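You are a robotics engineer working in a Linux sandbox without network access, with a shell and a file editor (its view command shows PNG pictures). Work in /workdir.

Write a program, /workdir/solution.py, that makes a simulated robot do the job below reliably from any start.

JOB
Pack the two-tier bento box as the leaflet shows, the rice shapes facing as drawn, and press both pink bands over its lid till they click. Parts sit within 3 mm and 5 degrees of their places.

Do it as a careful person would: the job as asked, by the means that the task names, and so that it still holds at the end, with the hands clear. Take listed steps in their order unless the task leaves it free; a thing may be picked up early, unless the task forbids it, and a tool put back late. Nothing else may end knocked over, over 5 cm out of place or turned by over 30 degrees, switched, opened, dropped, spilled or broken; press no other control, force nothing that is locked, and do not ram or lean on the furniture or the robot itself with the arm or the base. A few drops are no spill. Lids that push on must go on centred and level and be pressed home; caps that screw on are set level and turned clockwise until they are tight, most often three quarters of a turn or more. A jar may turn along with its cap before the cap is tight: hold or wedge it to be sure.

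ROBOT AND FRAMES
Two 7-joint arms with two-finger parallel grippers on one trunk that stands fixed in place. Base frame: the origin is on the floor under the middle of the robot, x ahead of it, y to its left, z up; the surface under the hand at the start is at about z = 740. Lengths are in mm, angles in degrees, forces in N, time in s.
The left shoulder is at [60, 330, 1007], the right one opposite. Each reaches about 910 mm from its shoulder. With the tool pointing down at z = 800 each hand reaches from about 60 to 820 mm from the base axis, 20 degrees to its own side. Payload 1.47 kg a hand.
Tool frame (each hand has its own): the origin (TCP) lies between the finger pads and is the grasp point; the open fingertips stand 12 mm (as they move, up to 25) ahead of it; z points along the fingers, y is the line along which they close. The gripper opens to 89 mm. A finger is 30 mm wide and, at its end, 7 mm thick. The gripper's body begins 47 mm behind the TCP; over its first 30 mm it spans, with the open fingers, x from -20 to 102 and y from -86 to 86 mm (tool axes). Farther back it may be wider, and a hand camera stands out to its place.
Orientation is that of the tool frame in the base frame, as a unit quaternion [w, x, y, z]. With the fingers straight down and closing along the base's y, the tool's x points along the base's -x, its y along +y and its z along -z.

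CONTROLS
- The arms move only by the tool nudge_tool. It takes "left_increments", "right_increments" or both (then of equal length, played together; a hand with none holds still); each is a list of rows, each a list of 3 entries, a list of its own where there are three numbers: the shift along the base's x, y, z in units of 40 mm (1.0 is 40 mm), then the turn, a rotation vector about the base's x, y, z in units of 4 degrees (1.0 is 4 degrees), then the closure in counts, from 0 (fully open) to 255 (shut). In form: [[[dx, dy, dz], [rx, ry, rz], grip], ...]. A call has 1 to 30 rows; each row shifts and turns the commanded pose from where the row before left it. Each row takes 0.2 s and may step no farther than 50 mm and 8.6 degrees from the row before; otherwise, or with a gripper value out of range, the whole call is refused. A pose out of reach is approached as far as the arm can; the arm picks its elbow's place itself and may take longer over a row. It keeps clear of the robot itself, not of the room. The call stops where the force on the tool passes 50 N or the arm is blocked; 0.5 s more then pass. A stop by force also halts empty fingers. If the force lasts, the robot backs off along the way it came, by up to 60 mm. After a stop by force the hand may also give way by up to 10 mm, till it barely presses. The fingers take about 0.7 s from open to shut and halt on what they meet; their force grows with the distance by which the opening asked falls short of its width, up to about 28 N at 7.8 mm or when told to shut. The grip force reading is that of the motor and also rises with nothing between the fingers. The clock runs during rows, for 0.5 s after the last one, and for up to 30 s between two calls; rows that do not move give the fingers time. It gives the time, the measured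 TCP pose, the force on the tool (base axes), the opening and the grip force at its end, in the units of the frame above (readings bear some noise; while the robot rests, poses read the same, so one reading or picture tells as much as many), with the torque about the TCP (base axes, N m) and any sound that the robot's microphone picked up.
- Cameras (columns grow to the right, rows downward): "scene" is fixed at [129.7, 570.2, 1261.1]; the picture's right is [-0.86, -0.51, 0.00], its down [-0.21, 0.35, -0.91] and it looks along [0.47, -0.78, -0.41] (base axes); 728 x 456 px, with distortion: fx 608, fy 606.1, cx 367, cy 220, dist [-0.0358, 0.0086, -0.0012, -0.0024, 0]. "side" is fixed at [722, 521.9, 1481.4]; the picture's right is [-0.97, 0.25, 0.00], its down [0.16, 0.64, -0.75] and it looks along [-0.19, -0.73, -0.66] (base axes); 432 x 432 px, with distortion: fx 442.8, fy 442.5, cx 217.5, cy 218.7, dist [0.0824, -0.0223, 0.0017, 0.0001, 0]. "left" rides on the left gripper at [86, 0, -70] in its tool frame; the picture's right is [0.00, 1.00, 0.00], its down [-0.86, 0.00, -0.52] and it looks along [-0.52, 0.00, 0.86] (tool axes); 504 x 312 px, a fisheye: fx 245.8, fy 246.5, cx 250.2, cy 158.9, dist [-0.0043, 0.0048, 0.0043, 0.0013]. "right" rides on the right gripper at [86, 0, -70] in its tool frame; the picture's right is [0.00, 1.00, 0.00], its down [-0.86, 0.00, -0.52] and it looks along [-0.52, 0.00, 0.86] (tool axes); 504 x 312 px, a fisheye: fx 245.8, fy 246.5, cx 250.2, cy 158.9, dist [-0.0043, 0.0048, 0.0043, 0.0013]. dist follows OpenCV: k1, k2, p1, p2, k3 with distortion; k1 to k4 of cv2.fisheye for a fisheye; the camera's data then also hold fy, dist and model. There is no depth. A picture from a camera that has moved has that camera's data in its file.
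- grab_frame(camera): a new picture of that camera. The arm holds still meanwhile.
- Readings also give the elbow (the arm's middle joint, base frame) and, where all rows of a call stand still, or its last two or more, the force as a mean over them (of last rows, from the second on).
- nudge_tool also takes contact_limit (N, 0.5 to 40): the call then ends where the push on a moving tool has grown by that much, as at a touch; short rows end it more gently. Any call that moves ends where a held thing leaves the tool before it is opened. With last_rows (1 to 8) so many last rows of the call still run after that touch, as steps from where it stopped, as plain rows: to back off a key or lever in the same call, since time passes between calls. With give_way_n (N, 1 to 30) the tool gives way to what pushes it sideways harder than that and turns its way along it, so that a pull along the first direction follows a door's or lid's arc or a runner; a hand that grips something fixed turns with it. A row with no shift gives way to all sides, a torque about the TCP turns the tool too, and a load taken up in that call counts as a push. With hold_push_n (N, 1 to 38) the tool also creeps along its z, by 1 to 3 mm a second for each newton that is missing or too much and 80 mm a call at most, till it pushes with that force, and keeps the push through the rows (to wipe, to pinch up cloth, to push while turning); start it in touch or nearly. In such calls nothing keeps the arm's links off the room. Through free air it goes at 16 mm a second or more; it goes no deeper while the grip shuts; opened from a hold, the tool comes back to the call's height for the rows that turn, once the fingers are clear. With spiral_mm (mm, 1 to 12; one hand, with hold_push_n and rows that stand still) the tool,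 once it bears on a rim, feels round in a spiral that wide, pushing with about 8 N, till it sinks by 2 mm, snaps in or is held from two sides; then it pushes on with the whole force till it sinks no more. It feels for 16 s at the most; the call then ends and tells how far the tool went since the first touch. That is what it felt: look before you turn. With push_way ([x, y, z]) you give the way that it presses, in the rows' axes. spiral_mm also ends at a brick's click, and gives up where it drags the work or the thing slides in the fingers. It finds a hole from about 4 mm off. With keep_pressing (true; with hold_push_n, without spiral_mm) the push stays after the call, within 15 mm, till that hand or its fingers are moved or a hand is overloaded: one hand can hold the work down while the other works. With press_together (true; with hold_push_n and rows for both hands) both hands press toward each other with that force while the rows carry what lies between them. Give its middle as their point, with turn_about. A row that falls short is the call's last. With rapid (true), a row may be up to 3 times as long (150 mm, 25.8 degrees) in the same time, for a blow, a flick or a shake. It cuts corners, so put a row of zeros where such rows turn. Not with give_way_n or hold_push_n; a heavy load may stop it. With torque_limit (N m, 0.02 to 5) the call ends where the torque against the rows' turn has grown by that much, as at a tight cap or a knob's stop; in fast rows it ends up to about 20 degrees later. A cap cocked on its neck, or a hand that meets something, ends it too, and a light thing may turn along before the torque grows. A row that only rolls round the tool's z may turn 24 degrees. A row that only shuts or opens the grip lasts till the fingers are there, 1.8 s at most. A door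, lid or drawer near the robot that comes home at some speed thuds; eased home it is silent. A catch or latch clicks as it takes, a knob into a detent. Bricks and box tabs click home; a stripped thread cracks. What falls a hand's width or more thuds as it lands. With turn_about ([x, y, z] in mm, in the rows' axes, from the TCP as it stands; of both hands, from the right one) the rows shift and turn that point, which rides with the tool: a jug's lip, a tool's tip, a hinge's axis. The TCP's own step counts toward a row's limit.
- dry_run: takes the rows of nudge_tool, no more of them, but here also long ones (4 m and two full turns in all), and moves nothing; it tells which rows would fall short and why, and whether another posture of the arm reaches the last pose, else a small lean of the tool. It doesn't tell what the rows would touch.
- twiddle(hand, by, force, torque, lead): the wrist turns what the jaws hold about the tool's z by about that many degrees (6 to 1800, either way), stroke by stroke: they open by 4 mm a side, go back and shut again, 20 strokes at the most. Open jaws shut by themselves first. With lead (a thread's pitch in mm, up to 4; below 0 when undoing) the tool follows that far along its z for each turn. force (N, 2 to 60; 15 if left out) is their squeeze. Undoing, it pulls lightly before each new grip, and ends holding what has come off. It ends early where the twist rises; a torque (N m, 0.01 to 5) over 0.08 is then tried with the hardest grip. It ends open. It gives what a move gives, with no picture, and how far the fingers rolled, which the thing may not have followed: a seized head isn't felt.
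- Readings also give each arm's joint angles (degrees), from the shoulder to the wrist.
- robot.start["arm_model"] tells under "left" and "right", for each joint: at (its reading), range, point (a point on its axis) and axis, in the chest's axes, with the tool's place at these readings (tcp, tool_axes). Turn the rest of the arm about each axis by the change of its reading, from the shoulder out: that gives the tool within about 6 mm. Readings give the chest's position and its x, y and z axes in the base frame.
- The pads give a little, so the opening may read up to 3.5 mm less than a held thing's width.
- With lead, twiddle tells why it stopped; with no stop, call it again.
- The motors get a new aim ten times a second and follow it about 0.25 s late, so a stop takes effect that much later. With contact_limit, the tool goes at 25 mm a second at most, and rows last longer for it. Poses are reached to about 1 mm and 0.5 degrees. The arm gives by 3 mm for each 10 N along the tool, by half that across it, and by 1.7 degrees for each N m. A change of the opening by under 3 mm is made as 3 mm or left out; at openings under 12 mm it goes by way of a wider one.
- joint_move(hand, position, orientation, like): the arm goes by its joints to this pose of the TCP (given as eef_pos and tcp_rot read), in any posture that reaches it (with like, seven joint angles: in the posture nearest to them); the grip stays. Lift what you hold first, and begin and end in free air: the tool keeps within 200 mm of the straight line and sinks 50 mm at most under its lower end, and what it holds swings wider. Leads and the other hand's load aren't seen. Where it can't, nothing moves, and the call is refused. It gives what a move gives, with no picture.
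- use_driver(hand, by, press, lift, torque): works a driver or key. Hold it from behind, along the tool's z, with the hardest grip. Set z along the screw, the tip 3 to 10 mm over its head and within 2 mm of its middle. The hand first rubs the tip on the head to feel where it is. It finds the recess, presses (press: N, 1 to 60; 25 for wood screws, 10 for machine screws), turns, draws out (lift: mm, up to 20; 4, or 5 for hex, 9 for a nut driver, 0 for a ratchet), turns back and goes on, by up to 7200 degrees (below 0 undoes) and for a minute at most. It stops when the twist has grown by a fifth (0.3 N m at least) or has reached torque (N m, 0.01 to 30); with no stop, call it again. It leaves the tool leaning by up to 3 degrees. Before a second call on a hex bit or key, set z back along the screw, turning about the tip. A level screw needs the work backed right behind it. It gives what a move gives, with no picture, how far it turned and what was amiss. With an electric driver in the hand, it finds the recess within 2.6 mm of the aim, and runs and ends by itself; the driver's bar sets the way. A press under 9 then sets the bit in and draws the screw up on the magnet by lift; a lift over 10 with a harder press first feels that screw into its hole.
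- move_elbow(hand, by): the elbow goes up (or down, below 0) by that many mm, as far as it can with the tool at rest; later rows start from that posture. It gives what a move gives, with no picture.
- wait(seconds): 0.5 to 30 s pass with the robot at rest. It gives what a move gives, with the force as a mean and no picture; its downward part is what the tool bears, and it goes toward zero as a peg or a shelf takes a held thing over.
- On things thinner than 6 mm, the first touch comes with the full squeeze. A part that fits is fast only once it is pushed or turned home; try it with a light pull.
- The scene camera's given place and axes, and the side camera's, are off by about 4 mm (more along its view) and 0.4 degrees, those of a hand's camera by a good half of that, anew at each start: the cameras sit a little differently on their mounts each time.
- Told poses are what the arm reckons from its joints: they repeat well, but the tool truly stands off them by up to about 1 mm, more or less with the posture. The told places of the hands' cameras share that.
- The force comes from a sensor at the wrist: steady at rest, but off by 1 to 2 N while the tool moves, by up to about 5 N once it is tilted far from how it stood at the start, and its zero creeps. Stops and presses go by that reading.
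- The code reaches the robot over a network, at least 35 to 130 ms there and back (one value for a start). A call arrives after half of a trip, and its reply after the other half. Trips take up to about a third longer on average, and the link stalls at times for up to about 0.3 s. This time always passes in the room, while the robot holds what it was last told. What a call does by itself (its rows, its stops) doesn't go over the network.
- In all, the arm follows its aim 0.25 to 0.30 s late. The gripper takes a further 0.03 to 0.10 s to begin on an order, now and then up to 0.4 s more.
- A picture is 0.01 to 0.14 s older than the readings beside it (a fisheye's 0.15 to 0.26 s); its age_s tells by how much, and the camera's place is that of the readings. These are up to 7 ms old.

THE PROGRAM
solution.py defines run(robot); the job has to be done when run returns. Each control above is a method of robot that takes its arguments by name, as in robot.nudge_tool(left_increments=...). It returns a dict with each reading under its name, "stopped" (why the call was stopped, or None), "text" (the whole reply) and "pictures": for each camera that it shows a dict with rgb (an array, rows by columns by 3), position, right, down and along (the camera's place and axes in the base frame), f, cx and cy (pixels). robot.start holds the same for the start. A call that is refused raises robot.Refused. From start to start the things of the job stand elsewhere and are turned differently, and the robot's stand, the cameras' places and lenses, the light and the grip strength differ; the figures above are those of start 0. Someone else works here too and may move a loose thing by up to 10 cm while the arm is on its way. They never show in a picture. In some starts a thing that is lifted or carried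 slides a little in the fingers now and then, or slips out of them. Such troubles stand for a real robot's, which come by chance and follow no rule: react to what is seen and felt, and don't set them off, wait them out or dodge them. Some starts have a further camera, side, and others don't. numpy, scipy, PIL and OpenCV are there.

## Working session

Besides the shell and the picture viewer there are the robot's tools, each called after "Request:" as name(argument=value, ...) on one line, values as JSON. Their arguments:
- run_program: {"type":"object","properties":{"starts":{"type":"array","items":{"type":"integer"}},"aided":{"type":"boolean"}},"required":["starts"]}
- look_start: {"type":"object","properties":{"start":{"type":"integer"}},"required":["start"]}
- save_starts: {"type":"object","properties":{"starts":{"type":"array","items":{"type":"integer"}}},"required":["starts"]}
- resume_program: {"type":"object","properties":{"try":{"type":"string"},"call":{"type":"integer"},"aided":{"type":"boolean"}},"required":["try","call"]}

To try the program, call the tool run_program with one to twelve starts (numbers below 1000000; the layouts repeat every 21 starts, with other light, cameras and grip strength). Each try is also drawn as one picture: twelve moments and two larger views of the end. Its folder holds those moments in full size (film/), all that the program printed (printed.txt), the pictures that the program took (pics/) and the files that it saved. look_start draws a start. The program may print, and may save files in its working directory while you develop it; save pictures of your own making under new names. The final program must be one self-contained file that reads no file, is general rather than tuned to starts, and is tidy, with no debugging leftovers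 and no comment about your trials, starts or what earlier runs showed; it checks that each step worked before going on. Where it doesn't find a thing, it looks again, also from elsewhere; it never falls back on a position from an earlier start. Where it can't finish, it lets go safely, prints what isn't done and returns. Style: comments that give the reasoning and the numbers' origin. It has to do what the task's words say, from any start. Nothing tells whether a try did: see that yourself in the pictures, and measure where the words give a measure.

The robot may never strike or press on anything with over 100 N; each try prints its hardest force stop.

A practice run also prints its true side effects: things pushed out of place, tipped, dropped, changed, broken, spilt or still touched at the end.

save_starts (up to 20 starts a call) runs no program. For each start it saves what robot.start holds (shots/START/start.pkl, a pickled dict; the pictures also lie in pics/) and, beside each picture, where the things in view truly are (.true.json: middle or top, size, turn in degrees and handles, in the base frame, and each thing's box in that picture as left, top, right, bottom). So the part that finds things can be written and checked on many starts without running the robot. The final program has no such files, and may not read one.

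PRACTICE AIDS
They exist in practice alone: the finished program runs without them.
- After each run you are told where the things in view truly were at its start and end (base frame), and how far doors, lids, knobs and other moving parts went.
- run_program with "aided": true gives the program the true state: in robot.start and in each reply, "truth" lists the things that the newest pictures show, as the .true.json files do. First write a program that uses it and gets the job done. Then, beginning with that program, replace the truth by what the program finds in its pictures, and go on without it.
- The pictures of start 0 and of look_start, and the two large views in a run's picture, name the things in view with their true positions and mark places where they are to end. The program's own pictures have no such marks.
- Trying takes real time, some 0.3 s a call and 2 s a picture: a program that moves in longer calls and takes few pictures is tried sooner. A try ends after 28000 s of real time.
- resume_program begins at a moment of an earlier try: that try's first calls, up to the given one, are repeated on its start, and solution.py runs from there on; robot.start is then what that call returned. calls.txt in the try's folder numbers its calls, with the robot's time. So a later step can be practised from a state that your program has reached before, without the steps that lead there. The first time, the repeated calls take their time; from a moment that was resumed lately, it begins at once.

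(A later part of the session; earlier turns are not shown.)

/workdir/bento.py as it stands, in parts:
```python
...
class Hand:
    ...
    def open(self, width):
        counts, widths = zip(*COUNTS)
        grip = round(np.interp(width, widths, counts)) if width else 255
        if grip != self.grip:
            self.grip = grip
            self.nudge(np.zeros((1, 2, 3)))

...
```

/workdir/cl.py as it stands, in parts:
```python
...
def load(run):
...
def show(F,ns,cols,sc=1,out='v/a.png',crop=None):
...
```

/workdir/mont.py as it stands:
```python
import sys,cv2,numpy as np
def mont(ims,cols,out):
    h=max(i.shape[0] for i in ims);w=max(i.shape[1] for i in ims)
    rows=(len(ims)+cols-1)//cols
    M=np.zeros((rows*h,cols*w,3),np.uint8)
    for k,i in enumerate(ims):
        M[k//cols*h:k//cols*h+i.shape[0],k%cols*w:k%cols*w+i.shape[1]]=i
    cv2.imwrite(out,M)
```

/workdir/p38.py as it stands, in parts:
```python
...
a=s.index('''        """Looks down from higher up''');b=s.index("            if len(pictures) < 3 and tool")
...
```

View /workdir/v/a.png

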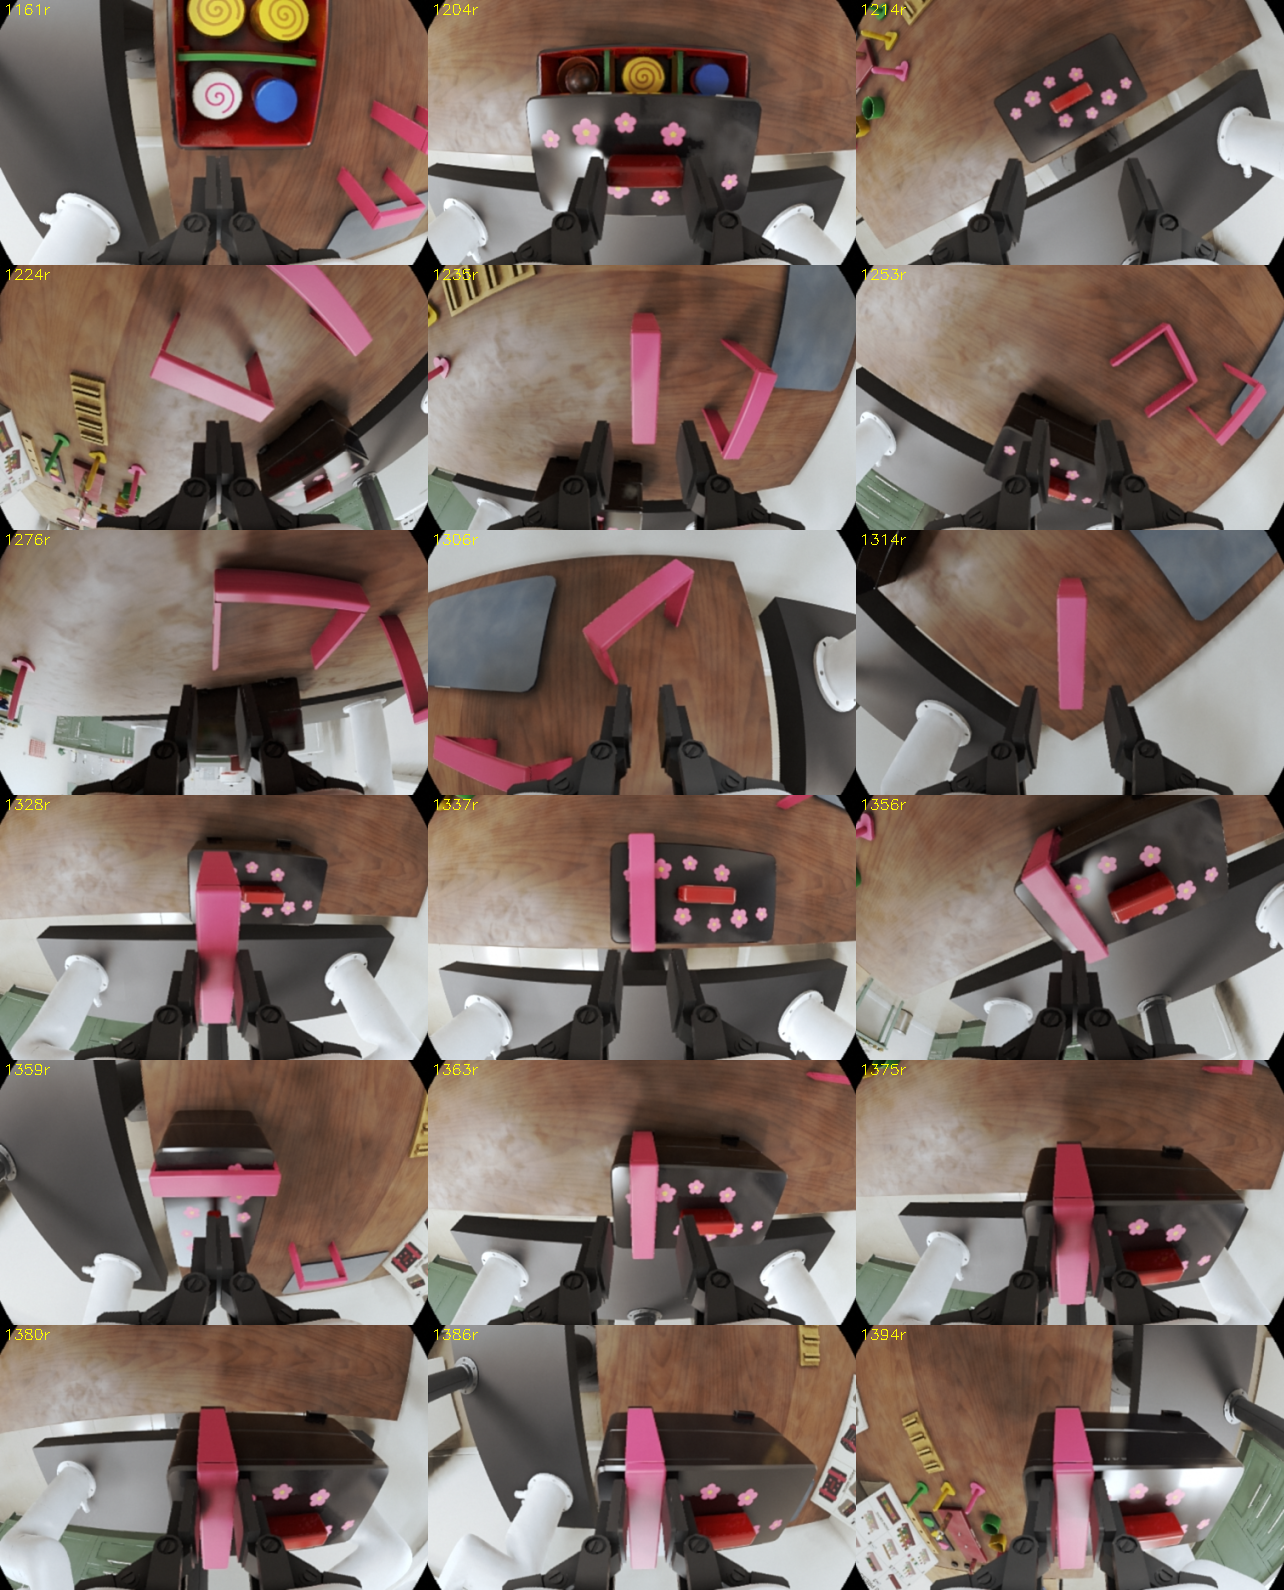

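View /workdir/v/b.png

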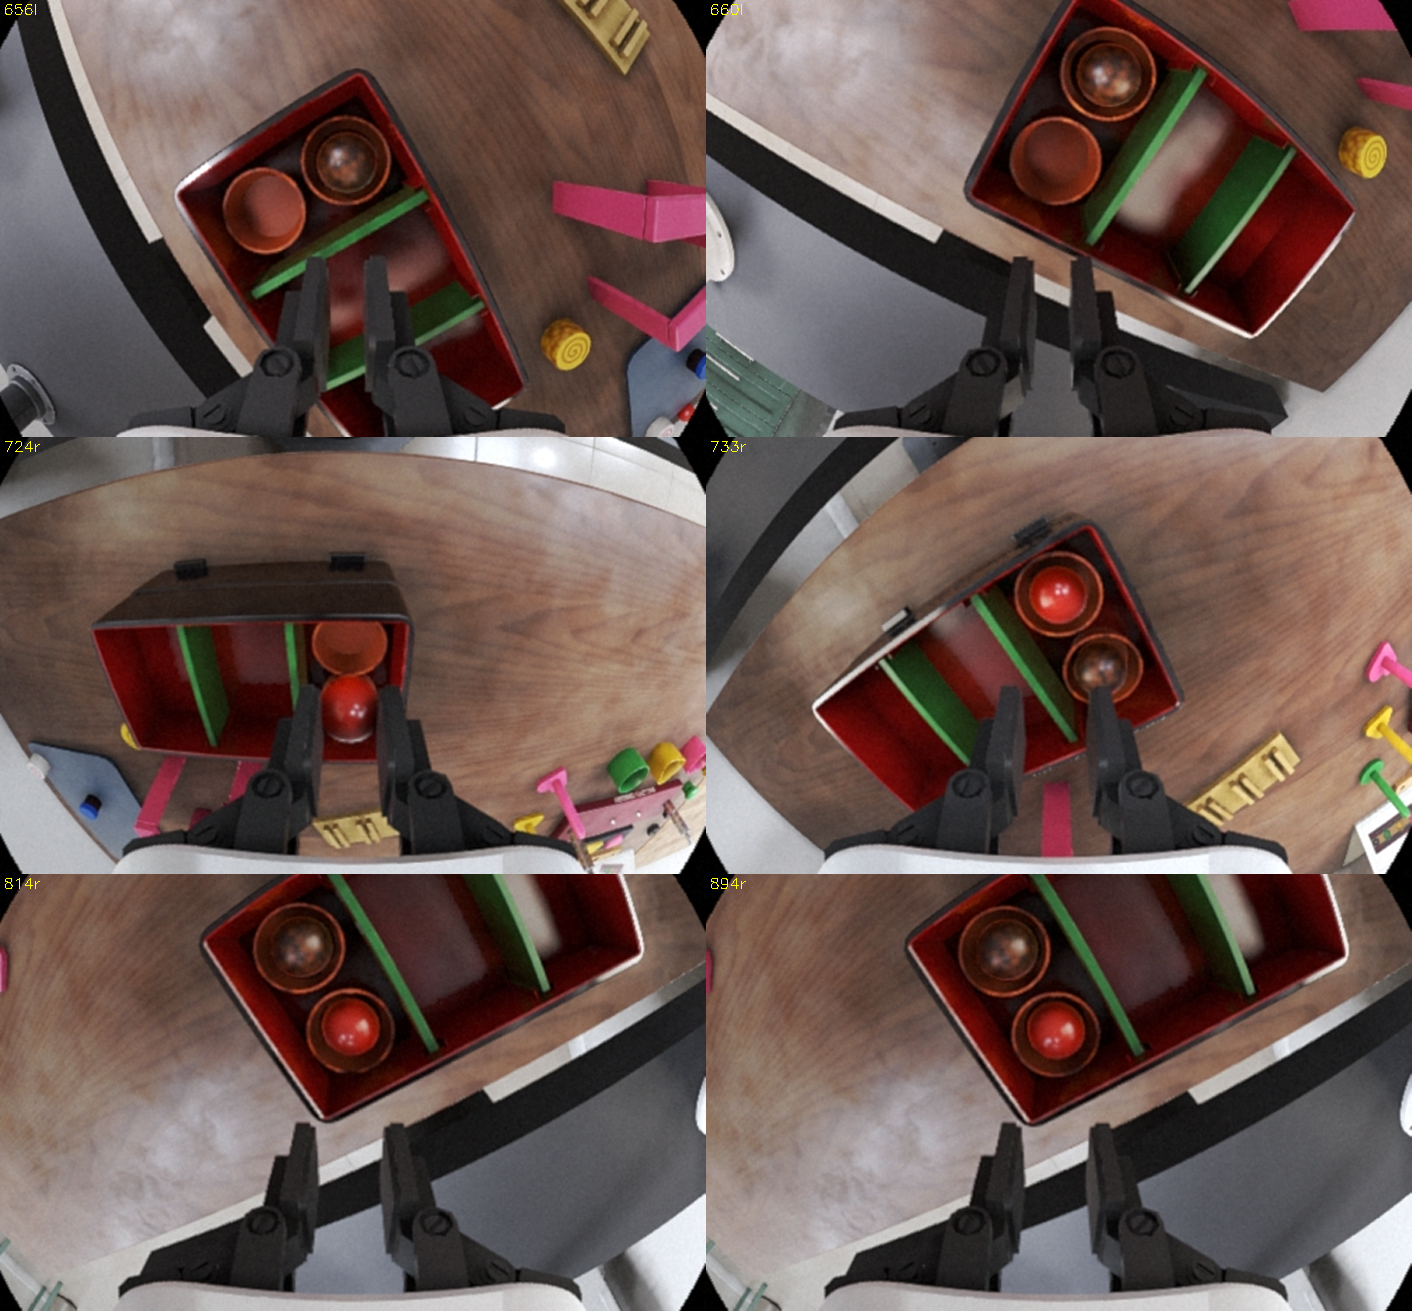

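```bash
cd /workdir; sed -n '/^class Hand/,$p' src/e_arm.py
```

```text
class Hand:
    def __init__(self, side, robot, world):
        self.side, self.robot, self.world = side, robot, world
        self.other = None
        self.read(robot.start)
        # The pose and the grip that the arm was last told.
        self.aim, self.grip = self.tool, 0
        self.mount, self.white = MOUNT, np.ones(3)
        # The thing in the jaws, its pose in the tool frame, and the opening at which it was gripped.
        self.load = self.held = self.gripped = None
        # Whether it is held from within, and whether a catch was heard since it was gripped.
        self.spreads = self.clicked = False
        self.lens = robot.start['pictures'][side]
        # Postures to which joint_move found no way.
        self.refused = np.zeros((0, 7))
        self.settle()

    def read(self, reply):
        w, *xyz = reply[f'{self.side}_tcp_rot']
        self.tool = shift(*reply[f'{self.side}_eef_pos'])
        self.tool[:3, :3] = Rotation.from_quat([*xyz, w]).as_matrix()
        self.joints = np.array(reply[f'{self.side}_joint angles'], float)
        self.opening, self.squeeze = reply[f'{self.side}_grip_width'], reply[f'{self.side}_grasp_force']
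        self.force = np.array(reply[f'{self.side}_wrist_force'], float)

    def call(self, control, **arguments):
        try:
            reply = getattr(self.robot, control)(**arguments)
        except self.robot.Refused as refusal:
            raise Setback(f'{control} was refused: {refusal}') from refusal
        self.read(reply)
        self.other.read(reply)
        self.clicked |= any(sound in str(reply.get('heard')) for sound in ('snap', 'click'))
        if self.load:
            self.load.pose = self.tool @ self.held
            if 'left the tool' in (reply['stopped'] or ''):
                self.load.traces.insert(0, self.load.pose)
        return reply

    def nudge(self, steps, **options):
        """Plays (shift, rotation vector) pairs as rows. Returns why it stopped short, if it did."""
        rows = [[(way / 40).tolist(), (spin / 4).tolist(), self.grip] for way, spin in steps]
        return self.call('nudge_tool', **{f'{self.side}_increments': rows}, **options)['stopped']

    def open(self, width):
        counts, widths = zip(*COUNTS)
        grip = round(np.interp(width, widths, counts)) if width else 255
        if grip != self.grip:
            self.grip = grip
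            self.nudge(np.zeros((1, 2, 3)))

    def move(self, goal, step, **options):
        """Goes straight to a pose in rows of so many mm. Returns why it stopped short, if it did.
        Rows add up on the pose last told, so that is what they are reckoned from."""
        start, way, spin = self.aim, (goal - self.aim)[:3, 3], rotation_between(self.aim, goal)
        rows = int(max(np.linalg.norm(way) / step, np.linalg.norm(spin) / 5)) + 1
        self.aim = goal
        for done in range(0, rows, 30):
            stopped = self.nudge([(way / rows, spin / rows)] * min(30, rows - done), **options)
            if stopped:
                part = (self.tool - start)[:3, 3] @ way / max(way @ way, 1e-9)
                self.aim = about(start[:3, 3], turn(*spin * np.clip(part, 0, 1))) @ start
                self.aim = shift(*way * part) @ self.aim if "row's line" in stopped else self.tool
                return stopped
        return None

    def go(self, goal, step=None):
        """A straight move that has to arrive."""
        stopped = self.move(goal, step or (LADEN if self.load else BRISK))
        if stopped or distance(self.tool, goal) > 6:
            raise Setback(f'the {self.side} hand did not get there ({stopped})')

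    def frame(self):
        """A picture is up to 0.26 s older than its readings, so the arm rests first."""
        self.call('wait', seconds=.5)
        frame = self.robot.grab_frame(camera=self.side)['pictures'][self.side]
        return dict(frame, tool=self.tool, opening=self.opening)

    def look(self):
        return Picture(self.frame(), self.mount, self.white)

    def set_jaws(self, width):
        """Sets the empty jaws, after backing off from anything that they might close or open on."""
        widths, tools = np.linspace(self.opening, width, 6), [self.aim]
        tools += itertools.takewhile(self.is_near, [backed_off(self.aim, by) for by in (15, 30, 45)])
        best = max(tools, key=lambda tool: min(self.gap(tool, opening, limit=6) for opening in widths))
        if best is not self.aim:
            self.go(best)
        self.open(width)

    def shut(self, width):
        """The gripper may begin half a second late."""
        self.open(width)
        self.call('wait', seconds=.5)

    def grasp(self, thing, jaws, held):
        self.shut(jaws.grip)
        # Spreading fingers feel nothing.
        spreads = self.spreads = jaws.grip > jaws.width
        grip = jaws.grip
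        for _ in range(3):
            # A ball that rests on its side is taller, and is taken higher up: with the jaws over
            # 26 mm wide to let it go, the fingers would jam in the tier and lift it.
            too_low = thing.kind in BALLS and jaws.loose < 26 < self.opening + 2.6
            if spreads or self.squeeze > 1.2 and not too_low:
                break
            # The gripper makes no change of under 3 mm.
            self.open(min(self.opening + 4, jaws.wide))
            if too_low:
                self.go(backed_off(self.aim, 1))
            else:
                grip -= .7
            self.shut(grip)
        if abs(self.opening - jaws.width) > min(4.5, jaws.width / 2) or (self.squeeze < .8 and not spreads):
            self.open(jaws.wide)
            raise Setback(f'the jaws missed the {thing.kind}')
        # The pads centre the thing and turn it square to them; along them it stays where it stood.
        x, _, z = carry(inverse(self.tool), thing.middle) - carry(held, thing.shape.middle)
        self.load, self.held, thing.traces = thing, shift(x, 0, z) @ held, [thing.pose]
        self.gripped, self.clicked = self.opening, False

    def lost_load(self):
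        """Without a hard part the jaws shut. Without food they close a little and stop squeezing.
        Spreading fingers tell nothing, so there the robot's own notice has to do."""
        if self.spreads:
            return len(self.load.traces) > 1
        closed_by = self.gripped - self.opening
        return closed_by > min(6, self.gripped / 2) or self.squeeze < (.5 if closed_by > .4 else .3)

    def release(self, width):
        """The gripper may leave out a change of under 3 mm, and would then keep its hold."""
        self.load = None
        for wider in width, self.gripped + 2.3, self.gripped + 3.3:
            self.shut(wider)
            if abs(self.opening - self.gripped) > .9:
                break

    def press(self, force):
        """Presses down by about 3 N more with each step, up to a force or a click, eases off to the
        level to which it has sunk, and returns whether it clicked. Under load the arm sags outward by a
        third of the way that it is told down, so each step makes up for that and steers back over the spot."""
        start, (*spot, level), self.clicked = self.aim, self.tool[:3, 3], False
        inward = unit(SHOULDER[self.side][:2] - spot)
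        for _ in range(20):
            way = np.r_[.8 * inward + .7 * (spot - self.tool[:2, 3]), -2.5]
            self.aim = shift(*way) @ self.aim
            self.nudge([(way, np.zeros(3))])
            if self.clicked or self.force[2] > force:
                break
        self.move(shift(z=self.tool[2, 3] - level) @ start, 5)
        return self.clicked

    def settle(self):
        """Notes where the arm stands, for the other one to keep clear of."""
        self.idle = forward(self.side, self.joints)[1][0]

    def park(self):
        if distance(self.tool, REST[self.side]) > 5:
            self.travel(REST[self.side])
            self.settle()

    def arm_gap(self, balls):
        """For each row of balls, how far the forearm stays from the room and the things, and all
        from the other arm."""
        apart = np.linalg.norm(balls[:, :, None] - self.other.idle, axis=-1) - RADII - RADII[:, None] - 10
        forearm = balls[:, :-3]
        gaps, lowest = self.world.room_gap(forearm), forearm[..., 2].min(initial=np.inf) - RADII[0]
        for thing in self.world.things[1:] + self.world.plungers:
            _, low, high = thing.skin
            if high[2] > lowest - 30 and thing is not self.load:
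                gaps = np.minimum(gaps, np.linalg.norm(forearm - np.clip(forearm, low, high), axis=-1))
        return np.minimum((gaps - RADII[:-3]).min(1), apart.min((1, 2)))

    def gap(self, tool, opening=None, ignore=None, limit=MARGIN):
        """How far the hand, with what it holds, stays from everything at a pose."""
        boxes = hand_boxes(round(self.opening if opening is None else opening, 1))
        gap = self.world.gap(tool, boxes, (ignore, self.load), limit)
        if self.load and ignore is not self.load:
            carried = self.load, *self.load.contents.values()
            gap = min(gap, self.world.gap(tool @ self.held, self.load.shape.bounds, carried, limit))
        return gap

    def shunned(self, joints):
        return (np.abs(joints[:, None] - self.refused).max(2) < 10).any(1)

    def posture(self, tool, like=None):
        """The best joint angles for a pose and their cost, or None. If angles to be like are
        given, that counts for more than ease."""
        joints, cost = postures(self.side, tool)
        if len(joints):
            change = np.abs(joints - (self.joints if like is None else like)).max(1)
            cost = cost + change / (300 if like is None else 15)
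            gaps = self.arm_gap(forward(self.side, joints)[1])
            cost = np.where((gaps > 5) & ~self.shunned(joints), cost + np.maximum(30 - gaps, 0) / 15, np.inf)
            if cost.min() < np.inf:
                return joints[cost.argmin()], cost.min()
        return None

    def is_near(self, tool):
        """Whether the arm gets to a pose in much the posture that it has, with room to spare."""
        joints, _ = postures(self.side, tool)
        now, then = forward(self.side, self.joints)[1], forward(self.side, joints)[1]
        # With the upper arm upright, its joints' angles say little; the elbow's place stands for them.
        alike = (np.abs(joints - self.joints)[:, 3:].max(1) < 25) & (np.linalg.norm(then - now, axis=2)[:, 0] < 130)
        return alike.any() and np.median(self.arm_gap(then[alike])) > min(self.arm_gap(now)[0] - 3, 5)

    def waypoints(self, start, end):
        """Cuts a move of the joints into pieces so short that the arm can take no other way."""
        longest = np.array([45, 45, 45, 45, 60, 60, 150]) * (.6 if self.load else 1)
        return np.linspace(start, end, int(max(np.abs(end - start) / longest)) + 2)[1:]

    def way_is_clear(self, start, end, margin, slack):
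        """Checks a straight way between two postures. slack: (place, gap) pairs of the journey's
        ends, which may lie closer to things than the margin."""
        if self.shunned(self.waypoints(start, end)).any():
            return False
        rough = forward(self.side, np.linspace(start, end, 9))[0]
        swept = np.abs(np.diff(rough[:, :3] @ (110, 80, 0, 1), axis=0)).sum() + np.abs(end - start).max()
        tools, balls = forward(self.side, np.linspace(start, end, int(swept / 16) + 3))
        # An arm that starts too near to something may leave, but not come nearer.
        gaps = self.arm_gap(balls)
        if gaps.min() < min(gaps[0] - 3, 0):
            return False
        for tool in tools:
            need = min([margin] + [gap - 1.5 + .15 * np.linalg.norm(tool[:2, 3] - place) for place, gap in slack])
            if self.gap(tool) < need - .01:
                return False
        return True

    def detours(self, start, end):
        """Postures to both sides of the straight way between two, at their height and a little over it."""
        between = np.linspace(start, end, 4)
        tools, found = forward(self.side, between)[0], []
        line = np.linspace(tools[0, :3, 3], tools[-1, :3, 3], 4)
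        line[:, 2], across = line[:, 2].max(), unit(np.cross(line[-1] - line[0], UP))
        ways = (0, 20), (0, 70), (-100, 5), (100, 5), (-190, 15), (190, 15)
        for i, (aside, up) in itertools.product(range(4), ways):
            via = shift(*line[i] + aside * across + up * UP - tools[i, :3, 3]) @ tools[i]
            found.append(via[0, 3] > FRONT and self.gap(via) >= MARGIN and self.posture(via, between[i]))
        return [posture[0] for posture in found if posture]

    def route(self, goal, like=None, margin=MARGIN):
        """Postures that lead to a pose, or None. joint_move heeds no obstacle, so each leg is checked
        here; legs are only checked once they are part of the shortest way that is left."""
        last = self.posture(goal, like)
        if last is None:
            return None
        nodes = [self.joints, last[0]]
        for tool, joints in ((self.tool, self.joints), (goal, last[0])):
            # Ways out: up, back, from under the sill, and to the open air where the wrist can turn over.
            level, aloft = turn(z=yaw_of(tool @ DOWN)) @ DOWN, np.array([450, SHOULDER[self.side][1] * .4, 1020])
            ways = ((0, 0, 60), -90 * tool[:3, 2], (-30, 30, 150), (0, 70, 5), (0, 150, 20), (0, 90, 70),
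                    aloft - tool[:3, 3])
            vias = [shift(*way) @ tool for way in ways]
            vias += [shift(*tool[:2, 3] * .85, 1000) @ level, shift(*aloft) @ level]
            nodes += [found[0] for found in (self.posture(via, joints) for via in vias) if found]
        if self.load:
            nodes += self.detours(*nodes[:2])
        nodes = np.array(nodes)
        slack = [(tool[:2, 3], self.gap(tool)) for tool in (self.tool, goal)]
        cost = (np.abs(nodes[:, None] - nodes) * (1, 1, 1, 1, .6, .6, .4)).max(2) + 15
        if self.load:
            # What falls from high up turns over or rolls far, so a load goes round things rather than over.
            heights = forward(self.side, nodes)[0][:, 2, 3]
            cost += 3 * np.maximum(heights - heights[:2].max() - 15, 0)
        clear = set()
        while True:
            before = dijkstra(cost, indices=0, return_predecessors=True)[1]
            if before[1] < 0:
                return None
            path = [1]
            while path[0]:
                path.insert(0, before[path[0]])
            for leg in zip(path, path[1:]):
                if leg not in clear and not self.way_is_clear(*nodes[list(leg)], margin, slack):
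                    cost[leg] = np.inf
                    break
                clear.add(leg)
            else:
                return list(nodes[path])

    def travel(self, goal, then=None):
        """Goes to a pose by the joints, and by another way if joint_move refuses one. It arrives
        in a posture that also suits the pose to which it will then move straight."""
        found = None if then is None else self.posture(then)
        like = found and found[0]
        for _ in range(4):
            path = self.route(goal, like) or self.route(goal, like, MARGIN / 3)
            if not path:
                break
            if all(self.swing(joints, goal if np.array_equal(joints, path[-1]) else forward(self.side, joints)[0][0])
                   for leg in zip(path, path[1:]) for joints in self.waypoints(*leg)):
                return
        raise Setback(f'the {self.side} arm has no free way')

    def glide(self, joints):
        """Takes the tool, in slow rows, along the way that it would go by the joints."""
        tools = forward(self.side, np.linspace(self.joints, joints, 9))[0]
        rows = int(8 * max(max(distance(a, b) / LADEN, np.linalg.norm(rotation_between(a, b)) / 6)
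                           for a, b in zip(tools, tools[1:]))) + 1
        tools = [self.aim, *forward(self.side, np.linspace(self.joints, joints, rows + 1)[1:])[0]]
        steps = [((b - a)[:3, 3], rotation_between(a, b)) for a, b in zip(tools, tools[1:])]
        for done in range(0, rows, 30):
            if stopped := self.nudge(steps[done:done + 30]):
                raise Setback(f'the {self.side} arm stopped on its way ({stopped})')
        self.aim = tools[-1]

    def swing(self, joints, tool):
        """Returns whether joint_move took the order. It is too quick for a load, so then it only
        sets the elbow right."""
        if self.load:
            self.glide(joints)
        x, y, z, w = Rotation.from_matrix(tool[:3, :3]).as_quat().tolist()
        try:
            stopped = self.call('joint_move', hand=self.side, position=tool[:3, 3].tolist(),
                                orientation=[w, x, y, z], like=joints.tolist())['stopped']
        except Setback:
            self.refused = np.vstack([self.refused, joints])
            return False
        self.aim = self.tool if stopped else tool
        if stopped:
            raise Setback(f'the {self.side} arm stopped on its way ({stopped})')
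        return True
```

```bash
cd /workdir; OMP_NUM_THREADS=1 python - <<'E'
from cl import *
F=load('075_start1005')
L=[l.split() for l in open('runs/075_start1005/calls.txt') if l[0].isdigit()]
G=[l for l in L if l[3]=='grab_frame']
print(len(F),len(G))
m={d['n']:int(g[0]) for d,g in zip(F,G)}
print({k:m[k] for k in (666,671,677,702,705,709,724,733,736)})
print(' | '.join(f"{l[0]}:{l[1]} {l[3][:5]}" for l in L[m[677]-1:m[736]]))
E
head -3 runs/075_start1005/calls.txt
```

```text
370 370
{666: 615, 671: 619, 677: 625, 702: 649, 705: 652, 709: 656, 724: 671, 733: 680, 736: 683}
625:885.5 grab_ | 626:886.6 nudge | 627:888.3 nudge | 628:889.3 nudge | 629:890.4 wait | 630:891.6 nudge | 631:893.0 nudge | 632:895.7 nudge | 633:896.9 joint | 634:899.6 nudge | 635:900.8 joint | 636:903.5 nudge | 637:904.7 joint | 638:907.5 nudge | 639:908.6 joint | 640:911.6 nudge | 641:912.8 joint | 642:915.0 nudge | 643:916.1 nudge | 644:917.1 wait | 645:918.6 nudge | 646:919.6 nudge | 647:920.8 joint | 648:921.9 wait | 649:922.0 grab_ | 650:924.9 joint | 651:925.9 wait | 652:926.0 grab_ | 653:927.3 nudge | 654:928.5 joint | 655:929.5 wait | 656:929.6 grab_ | 657:930.7 nudge | 658:932.4 nudge | 659:933.4 nudge | 660:934.5 wait | 661:935.1 nudge | 662:936.2 wait | 663:937.4 nudge | 664:939.8 nudge | 665:940.7 joint | 666:943.9 nudge | 667:944.9 joint | 668:948.5 nudge | 669:949.5 joint | 670:950.6 wait | 671:950.7 grab_ | 672:951.6 nudge | 673:952.8 nudge | 674:955.7 nudge | 675:957.0 nudge | 676:958.1 wait | 677:960.0 nudge | 678:961.4 joint | 679:962.5 wait | 680:962.6 grab_ | 681:964.5 joint | 682:965.5 wait | 683:965.6 grab_
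1 1.4 s nudge_tool
2 4.7 s joint_move
3 8.0 s joint_move
```

```bash
cd /workdir; cat src/z_dev.py | cut -c1-220; sed -n '/^Step\|^STEPS/,/^CUP_OF/p' src/*.py; grep -n -A4 "^FEEL" src/*.py; grep -n -B1 -A6 "'band'" src/f_grasps.py
```

```text
# ---- dev hooks
import time as _t, traceback as _tb, pickle as _pk
_K={'bento box':'box','bento lid':'lid','cherry tomato':'tomato','green divider':'divider','heart onigiri':'heart','meatball':'meatball','omelette roll':'roll','orange food cup':'cup','triangle onigiri':'triangle','upper
def _kind(n): return _K.get(n) or ('band' if 'band' in n else 'pot' if 'pot' in n or 'sauce' in n else n)
_S={'t':0,'truth':[],'n':0,'calls':0}
_L=open('log.txt','w')
def _log(*a): print(f"{_S['t']:.0f}s c{_S['calls']} p{_S['n']}",*a,file=_L,flush=True)
def _f(p): return f"{p[0,3]:.1f},{p[1,3]:.1f},{p[2,3]:.1f} y{yaw_of(p):.1f} t{tilt_of(p):.1f}"
def _tru(th):
    c=[t for t in _S['truth'] or [] if _kind(t['name'])==th.kind]
    if not c: return None
    m=th.middle if th.kind!='triangle' else carry(th.pose,np.array([0,4.1,13]))
    t=min(c,key=lambda t:np.linalg.norm(t['centre']-m)); return t
def _ts(th):
    t=_tru(th)
    if not t: return ''
    e=th.middle-t['centre']
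    return f"| true {t['centre']} y{t['yaw']} t{t['tilt']} err {e.round(1)}"+(f" dy{wrap(yaw_of(th.pose)-t['yaw'],th.shape.repeat):.1f}" if th.shape.repeat else '')
class _R:
    def __init__(s,r): s.r=r;s.start=r.start;s.Refused=r.Refused
    def __getattr__(s,n):
        def g(**k):
            r=getattr(s.r,n)(**k);_S['calls']+=1;_S['t']=r.get('time_s',_S['t'])
            if n=='grab_frame': _S['n']+=1;_S['truth']=r.get('truth')
            if r.get('stopped') or r.get('heard'): _log('   ..',n,(r.get('stopped') or '').replace('; the commanded pose now lies on the row\'s line, as far along as the tool got','').replace('the force on the tool chang
            return r
        return g
def _wrap(cls,name,pre=None,post=None):
    o=getattr(cls,name)
    def w(*a,**k):
        if pre: pre(*a,**k)
        r=o(*a,**k)
        if post: post(r,*a,**k)
        return r
    setattr(cls,name,w)
_fit=fit
def fit(*a,**k):
    r=_fit(*a,**k);_S['fit']=r;return r
def _m(): r=_S['fit'];return f"m{r.merit:.2f} e{r.edges:.2f} w{r.weakest:.2f}"
_fr=[]
def _frame(r,h): _fr.append({k:v for k,v in r.items() if k!='rgb'}|{'side':h.side,'joints':h.joints,'left':h.world.left,'n':_S['n'],'truth':_S['truth'],'mount':h.mount,'white':h.white,'things':[(t.kind,t.pose) for t in h
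_wrap(Hand,'frame',post=_frame)
_wrap(World,'explain',post=lambda r,*a:_S.__setitem__('ex',r))
_wrap(Job,'survey',post=lambda r,j:_log('survey wall',j.world.wall,'leaf',j.world.things[0].pose[:2,3],' '.join(f"{t.kind}:{t.score:.2f}" for t in j.world.things[1:])))
_wrap(Job,'pack',pre=lambda j,s:_log('==',s.kind,s.place))
_wrap(Job,'locate',post=lambda r,j,t:_log(' locate',t.kind,_f(t.pose),f"m{_S['ex'].merit:.2f}",_ts(t)))
_wrap(Job,'set_aside',pre=lambda j,t,*a:_log(' ASIDE',t.kind))
_wrap(Job,'make_room',pre=lambda j,t,*a:_log(' ROOM',t.kind))
_wrap(Job,'take',pre=lambda j,c:_log(' take',c.hand.side,_f(c.thing.pose@inverse(c.held)@DOWN),np.array(c.jaws)))
_wrap(Hand,'grasp',pre=lambda h,t,*a:_log('  hover',_f(t.pose),_m(),_ts(t)),post=lambda r,h,*a:_log('  grip',h.opening,h.squeeze,h.force))
_wrap(Job,'check_load',pre=lambda j:j.hand.load and _S.get('ln')!=_S['n'] and (_S.__setitem__('ln',_S['n']) or _log('  load',j.hand.opening,j.hand.squeeze,_ts(j.hand.load) if j.plan.release is not None else '')))
def _press(h,F,o=Hand.press):
    n=h.nudge;t=[];p=h.tool[:3,3].copy()
    def w(*a,**k): r=n(*a,**k);t.append(f"{h.tool[:3,3]-p}{h.force.round()}");return r
    h.nudge=w;r=o(h,F);del h.nudge;_log('  PRESS',h.clicked,*t[1::2][-6:],*t[-2:]);return r
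Hand.press=_press
_wrap(Hand,'shut',post=lambda r,h,w:h.squeeze<1.2 and w!=24 and _log('  weak',w,h.opening,h.squeeze))
_wrap(Job,'measure_stack',post=lambda r,j,h,p:_log('  stack','' if r else 'MOVED',_f(h.pose),_m(),_ts(h)))
_wrap(Job,'let_go',pre=lambda j,*a:_log('  release',_f(j.hand.tool@j.hand.held),j.hand.force,j.hand.squeeze))
def _err(r,j,s,h,t):
    a,b=_tru(h),_tru(t);x=''
    if a and b: x=f"true {(turn(z=-yaw_of(h.pose))[:3,:3]@(np.array(b['centre'])-a['centre']-(t.kind=='triangle')*4.1*turn(z=b['yaw'])[:3,1]))[:2]-s.place[:2]} y{b['yaw']-a['yaw']} t{b['tilt']} z{b['foot_top_z'][0]}"
    _log('  RESULT',t.kind,r,_f(inverse(h.pose@shift(*s.place))@t.pose),_m() if t.kind not in BALLS else f"mo{_S['mo'][-1]:.2f}",x)
_wrap(Job,'inspect',post=lambda r,j,s,h,*a:_err(r,j,s,h,j.done[s]))
_wrap(Job,'press_home',post=lambda r,j,t:_log(' FEEL',t.kind,r,_ts(t)))
_wrap(Job,'is_reversed',post=lambda r,j,t,w:_log(' REVERSED',t.kind,r,np.round(_S.pop('face',[]),3).tolist(),_ts(t)))
_mo=mottle
def mottle(*a): r=_mo(*a);_S['mo']=[r];return r
def _rec(f):
    def g(*a): r=f(*a);_S.setdefault('face',[]).append(r);return r
    return g
rings,roughness=_rec(rings),_rec(roughness)
_wrap(Job,'point_at',post=lambda r,j,t,*a:_log('  point',t.kind,j.hand.side,j.hand.opening,_f(r[1]@DOWN)))
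_wrap(Job,'lift_ball',pre=lambda j,s,h,a:_log(' LIFT',s.kind,a))
_wrap(Job,'drag',pre=lambda j,t,g:_log(' DRAG',t.kind))
_o=Setback.__init__
def _sb(s,*a): _o(s,*a);_log(' SETBACK',a[0][:60],_m() if 'fit' in _S else '')
Setback.__init__=_sb
np.set_printoptions(precision=1,suppress=True,linewidth=200)
def _gl(r,h,j):
    d=h.joints-j;e=np.linalg.norm((forward(h.side,h.joints)[1]-forward(h.side,j)[1])[0,0]);g=h.arm_gap(forward(h.side,h.joints)[1])[0]
    if e>50 or g<0 or distance(h.tool,h.aim)>4: _log('  drift',d,f"elbow {e:.0f} gap {g:.0f} off {distance(h.tool,h.aim):.1f}")
_wrap(Hand,'glide',post=_gl)
_run=run
DRILL=None
def _drop(j,lean,h):
    H=j.hand;t=H.load;x,y,_=j.world.clear_places(t,(450,-200),np.eye(4))[0]
    j.plan.step=None
    for yaw in range(0,360,45):
        g=shift(x,y,TABLE+h)@turn(z=yaw)@turn(*lean)@inverse(H.held)
        if H.route(g): H.travel(g);break
    t.traces.insert(0,t.pose);w=j.plan.jaws;H.open(w.wide);H.shut(w.grip);_log(' FORCED',t.kind)
    try: j.recover()
    except Setback: pass
def _drill(robot):
    j=Job(robot);j.persist(j.survey);j.persist(j.bring_box);box=j.stack[0];rng=np.random.default_rng(int(abs(j.hands[0].mount[0,3])*1e3))
    for what in DRILL:
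        kind=what.rstrip('!');s=next(s for s in STEPS if s.kind==kind);s=s._replace(holder='box',place=(*s.place[:2],s.place[2]+{'box':0,'tier':39,'lid':84}[s.holder]));_log('==',what)
        try:
            if what[-1]=='!':
                t=j.world.of(kind)[0];t.fallen=True;j.is_reversed=lambda *a:j.__dict__.pop('is_reversed') and True
            else:
                j.persist(j.fetch,s,box);_drop(j,(0,25) if kind in('divider','band') else 50*unit(rng.normal(size=2)),25 if kind=='divider' else 60)
            def get():
                j.resume_carry()
                if not j.hand.load: j.fetch(s,box)
            j.persist(get);t=j.plan.thing;j.persist(lambda:j.hand.load and j.put_down(j.plan.origin));t.fallen=False;t.passed_over=9
            j.picture_of(t.middle,200);_log(' DRILL',kind,_ts(t))
        except Setback: _log(' DRILL FAILED',kind)
    j.persist(j.finish)
def run(robot):
    t0=_t.time()
    import threading,os,sys
    def bark():
        _log('WATCHDOG',''.join(_tb.format_stack(sys._current_frames()[me]))[-1500:]);_pk.dump(_fr,open('frames.pkl','wb'));os._exit(1)
    me=threading.get_ident();dog=threading.Timer(4200,bark);dog.daemon=True;dog.start()
    try: (_drill if DRILL else _run)(_R(robot))
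    except Exception: _log(_tb.format_exc()[-900:]);print('CRASH',_tb.format_exc()[-100:])
    dog.cancel();_pk.dump(_fr,open('frames.pkl','wb'))
    print(f"end {_S['t']:.0f}s calls {_S['calls']} pics {_S['n']} real {_t.time()-t0:.0f}")
Step = namedtuple('Step', 'kind holder place drop tilt aside', defaults=(1.0, 0, (0, 0)))
STEPS = [
    Step('divider', 'box', (-28.3, 0, 4), 0), Step('divider', 'box', (28.3, 0, 4), 0),
    Step('heart', 'box', (-57, 0, 4)), Step('triangle', 'box', (0, 0, 4)), Step('heart', 'box', (57, 0, 4)),
    Step('tier', 'box', (0, 0, 39), 0),
    Step('divider', 'tier', (-28.3, 0, 10), 0), Step('divider', 'tier', (28.3, 0, 10), 0),
    Step('cup', 'tier', (-57, 21.5, 10), aside=(-.7, .5)), Step('cup', 'tier', (-57, -21.5, 10), aside=(-.7, -.5)),
    Step('meatball', 'tier', (-56.7, 21.5, 14)), Step('tomato', 'tier', (-56.7, -21.5, 14)),
    Step('roll', 'tier', (0, 21.5, 10), 7.5), Step('roll', 'tier', (0, -21.5, 10), 7.5),
    Step('fish cake', 'tier', (57, -21, 10), 1, 20, (0, -2.7)), Step('pot', 'tier', (57, 21, 10), 3.5, 13, (0, .8)),
    Step('lid', 'tier', (0, 0, 45), 0),
    Step('band', 'lid', (-56, 0, -74), 0), Step('band', 'lid', (56, 0, -74), 0),
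]
TIER, = (step for step in STEPS if step.kind == 'tier')
CUP_OF = {step: STEPS[i - 2] for i, step in enumerate(STEPS) if step.kind in BALLS}
src/f_grasps.py:159:FEEL = {'divider': [(0, -18, 33), (0, 18, 33)], 'tier': [(-72, -46, 51), (72, 46, 51)],
src/f_grasps.py-160-        'lid': [(-68, -32, 15), (68, 32, 15)], 'band': [(0, 0, 100)]}
src/f_grasps.py-161-# Ways of setting the shut fingertips on a point; only for want of room do they stand aside.
src/f_grasps.py-162-TOUCHES = [touch for aside in (0, -7, 7) for touch in
src/f_grasps.py-163-           grasps((0, 0, 0), range(0, 360, 90), Jaws(0, 0, 0, 0), (0,), eases=((aside, 0),), cost=abs(aside))]
109-    # from the bar that the leaning finger passes over it.
110:    'band': grasps((0, 0, 95), (90,), Jaws(40, 22, 0, 28), (0,), eases=((0, 0), (28, 0), (-28, 0)))
111-    + fetching((0, 0, 90), (90,), Jaws(40, 22, 0, 32), (0,))
112-    + [grasp for y in (-51, 51)
113-       for grasp in laid(FLAT, grasps((56, y, 3), (0, 180), Jaws(24, 4, 0, 16), (0, 20, -33, 33, 42)))],
114-    # A divider that lies flat is taken by its ends, with the fingers' corners down on the table,
115-    # and stood up by leaning the hand over. Taken by its long edges, it can only be laid elsewhere.
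116-    'divider': grasps((0, 0, 22), (90,), Jaws(17, 4, 0, 12), (0, -15, 15, -25, 25, -45, 45), eases=((0, 0), (0, 3)))
--
153-    Step('lid', 'tier', (0, 0, 45), 0),
154:    Step('band', 'lid', (-56, 0, -74), 0), Step('band', 'lid', (56, 0, -74), 0),
155-]
156-TIER, = (step for step in STEPS if step.kind == 'tier')
157-CUP_OF = {step: STEPS[i - 2] for i, step in enumerate(STEPS) if step.kind in BALLS}
158-# Points on top of the hard parts at which the fingertips feel whether they are down.
159-FEEL = {'divider': [(0, -18, 33), (0, 18, 33)], 'tier': [(-72, -46, 51), (72, 46, 51)],
160:        'lid': [(-68, -32, 15), (68, 32, 15)], 'band': [(0, 0, 100)]}
161-# Ways of setting the shut fingertips on a point; only for want of room do they stand aside.
162-TOUCHES = [touch for aside in (0, -7, 7) for touch in
163-           grasps((0, 0, 0), range(0, 360, 90), Jaws(0, 0, 0, 0), (0,), eases=((aside, 0),), cost=abs(aside))]
164-# The jaws get into the compartment of the cups at an opening of 21 mm, with 2.6 mm to spare.
165-DIPS = grasps((0, 0, 16.5), (90, 270), Jaws(21, 21, 21, 21), (0,))
166-
```

```bash
cd /workdir; grep -h -o -i -E "heard.{0,90}" runs/074_start*/log.txt | sed 's/[0-9.-]\+/N/g' | sort | uniq -c | sort -rn | head; for s in 140 145 161; do grep -n -i -B3 -E "snap|click" runs/074_start$s/log.txt | cut -c1-200 | tail -22; echo; done
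```

```text
315-1340s c954 p133   stack  340.4,-35.1,824.0 y-90.0 t0.0 m0.07 e0.16 w0.01 | true [340.0, -36.0, 843.0] y90.0 t0 err [0.4 0.9 0.5] dy0.0
316-1340s c954 p133   load 22.1 28.0 
317-1352s c961 p133    .. nudge_tool stopped in row 3 (right hand): touch  [([339.6, 20.0, 869.0], [0.4, -1.0, 0.8])]
318:1358s c968 p133    .. nudge_tool  snap [([339.5, 19.4, 867.5], [-1.8, -5.4, 28.3])]
--
331-1403s c1003 p138   load 22.1 28.3 
332-1413s c1007 p138    .. nudge_tool stopped in row 1 (right hand): touch  [([340.5, -90.7, 868.6], [0.0, -1.5, 1.1])]
333-1416s c1010 p138    .. nudge_tool stopped in row 3 (right hand): touch  [([340.7, -92.2, 868.5], [0.2, -1.5, 1.3])]
334:1419s c1014 p138    .. nudge_tool  snap [([340.1, -92.4, 867.4], [-3.5, -3.7, 18.9])]
grep: runs/074_start140/log.txt: No such file or directory
grep: runs/074_start145/log.txt: No such file or directory
```

```bash
cd /workdir; for d in runs/074_start* runs/069_start* ; do echo -n "$d: "; grep -i -B1 -E "snap|click" $d/log.txt | grep -v '^--' | sed -E 's/.*(touch|snap|click).*\(\[[^,]*, [^,]*, ([0-9.]+)\], \[[^,]*, [^,]*, ([0-9.-]+)\].*/\1 \2 \3N/' | cut -c1-40 | tr '\n' ';'; echo; done; grep -h "FEEL band" runs/0[4-7]*/log.txt | cut -c1-60; grep -l "FEEL band" runs/0[4-7]*/log.txt; grep -h -E "\.\. " runs/07*/log.txt | sed -E 's/\[\(.*//; s/^[^.]*\.\. //; s/[0-9]+/N/g' | sort | uniq -c | sort -rn | head -20
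```

```text
runs/074_start147: 
runs/074_start148: touch 868.9 0.0N;snap 867.6 17.0N;touch 868.2 0.3N;snap 866.9 16.6N;
runs/074_start149: touch 868.2 -0.1N;snap 867.2 14.0N;touch 868.7 0.0N;snap 867.3 25.7N;
runs/074_start150: touch 868.6 0.6N;snap 867.0 27.9N;touch 868.2 0.7N;snap 867.0 24.5N;
runs/074_start151: touch 869.5 1.0N;snap 868.0 18.9N;touch 869.3 0.9N;snap 867.8 25.5N;
runs/074_start152: touch 869.1 1.2N;snap 867.9 23.8N;touch 869.0 0.6N;snap 868.0 12.2N;
runs/074_start153: touch 868.7 0.3N;snap 867.2 19.4N;touch 868.8 0.1N;snap 867.4 20.1N;
runs/074_start154: touch 869.6 0.0N;snap 868.1 17.4N;touch 868.7 1.2N;snap 867.5 26.7N;
runs/074_start155: touch 869.4 -0.7N;snap 867.7 23.6N;touch 869.0 -0.1N;snap 867.4 25.0N;
runs/074_start161: touch 869.0 0.8N;snap 867.5 28.3N;touch 868.5 1.3N;snap 867.4 18.9N;
runs/074_start165: touch 869.6 -0.2N;snap 868.2 24.8N;touch 869.2 -0.1N;snap 867.7 16.3N;
runs/074_start166: touch 868.7 -1.2N;snap 867.7 10.4N;touch 869.0 -1.4N;snap 867.8 16.0N;
runs/069_start135: touch 869.0 0.9N;snap 867.6 23.7N;touch 869.1 0.3N;snap 866.6 -5.0N;
runs/069_start136: touch 869.4 -0.7N;snap 867.5 26.4N;1394s c980 p139   load 22.0 27.5 ;snap 867.4 20.7N;
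runs/069_start137: touch 869.2 0.2N;snap 867.5 28.1N;touch 869.0 0.2N;snap 867.6 26.3N;
runs/069_start138: touch 868.8 -0.5N;snap 867.3 22.3N;1368s c971 p129   load 21.8 28.1 ;snap 868.1 15.6N;
runs/069_start139: touch 869.7 1.4N;snap 868.2 25.1N;touch 868.6 1.6N;snap 866.4 -2.3N;
runs/069_start140: 
runs/069_start141: 1960s c1422 p207   load 22.1 27.5 ;snap 868.4 12.5N;touch 869.2 0.0N;snap 867.7 25.4N;
runs/069_start142: touch 869.3 0.3N;snap 867.9 24.0N;1470s c1058 p166   load 21.9 28.0 ;snap 868.0 16.2N;
runs/069_start143: 1491s c1031 p145   load 22.1 27.1 ;snap 867.3 21.1N;touch 869.0 0.8N;snap 867.8 25.1N;
runs/069_start144: touch 868.8 -0.6N;snap 867.1 25.3N;2034s c1407 p231   load 22.0 27.9 ;snap 874.9 -0.9N;
runs/069_start145: touch 868.3 1.7N;snap 867.0 26.1N;3210s c2292 p330   load 22.1 27.7 ;snap 867.8 13.4N;
runs/069_start146: touch 868.8 -0.5N;snap 867.5 21.8N;1515s c1046 p153   load 22.0 27.3 ;snap 868.1 14.3N;
1645s c1139 p166  FEEL band True 
1736s c1237 p181  FEEL band True 
runs/060_start107/log.txt
runs/061_start95/log.txt
    127 nudge_tool stopped in row N (right hand): touch  
     41 nudge_tool stopped in row N (left hand): touch  
     30 nudge_tool stopped in row N (right hand): the held thing left the tool; the commanded pose is now the measured one  
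     29 nudge_tool  snap 
      3 nudge_tool stopped in row N (right hand): the held thing left the tool; the commanded pose is now the measured one thud 
      1 nudge_tool stopped in row N (left hand): the held thing left the tool; the commanded pose is now the measured one thud 
      1 nudge_tool stopped in row N (left hand): the held thing left the tool; the commanded pose is now the measured one  
```

```bash
cd /workdir; OMP_NUM_THREADS=1 python -c "
from cl import *
F=load('075_start1002')
show(F,[1328,1337,1356,1359,1363,1375],2,2.4,'v/a.png',(130,20,400,260))
"
```

```text
(no output)
```

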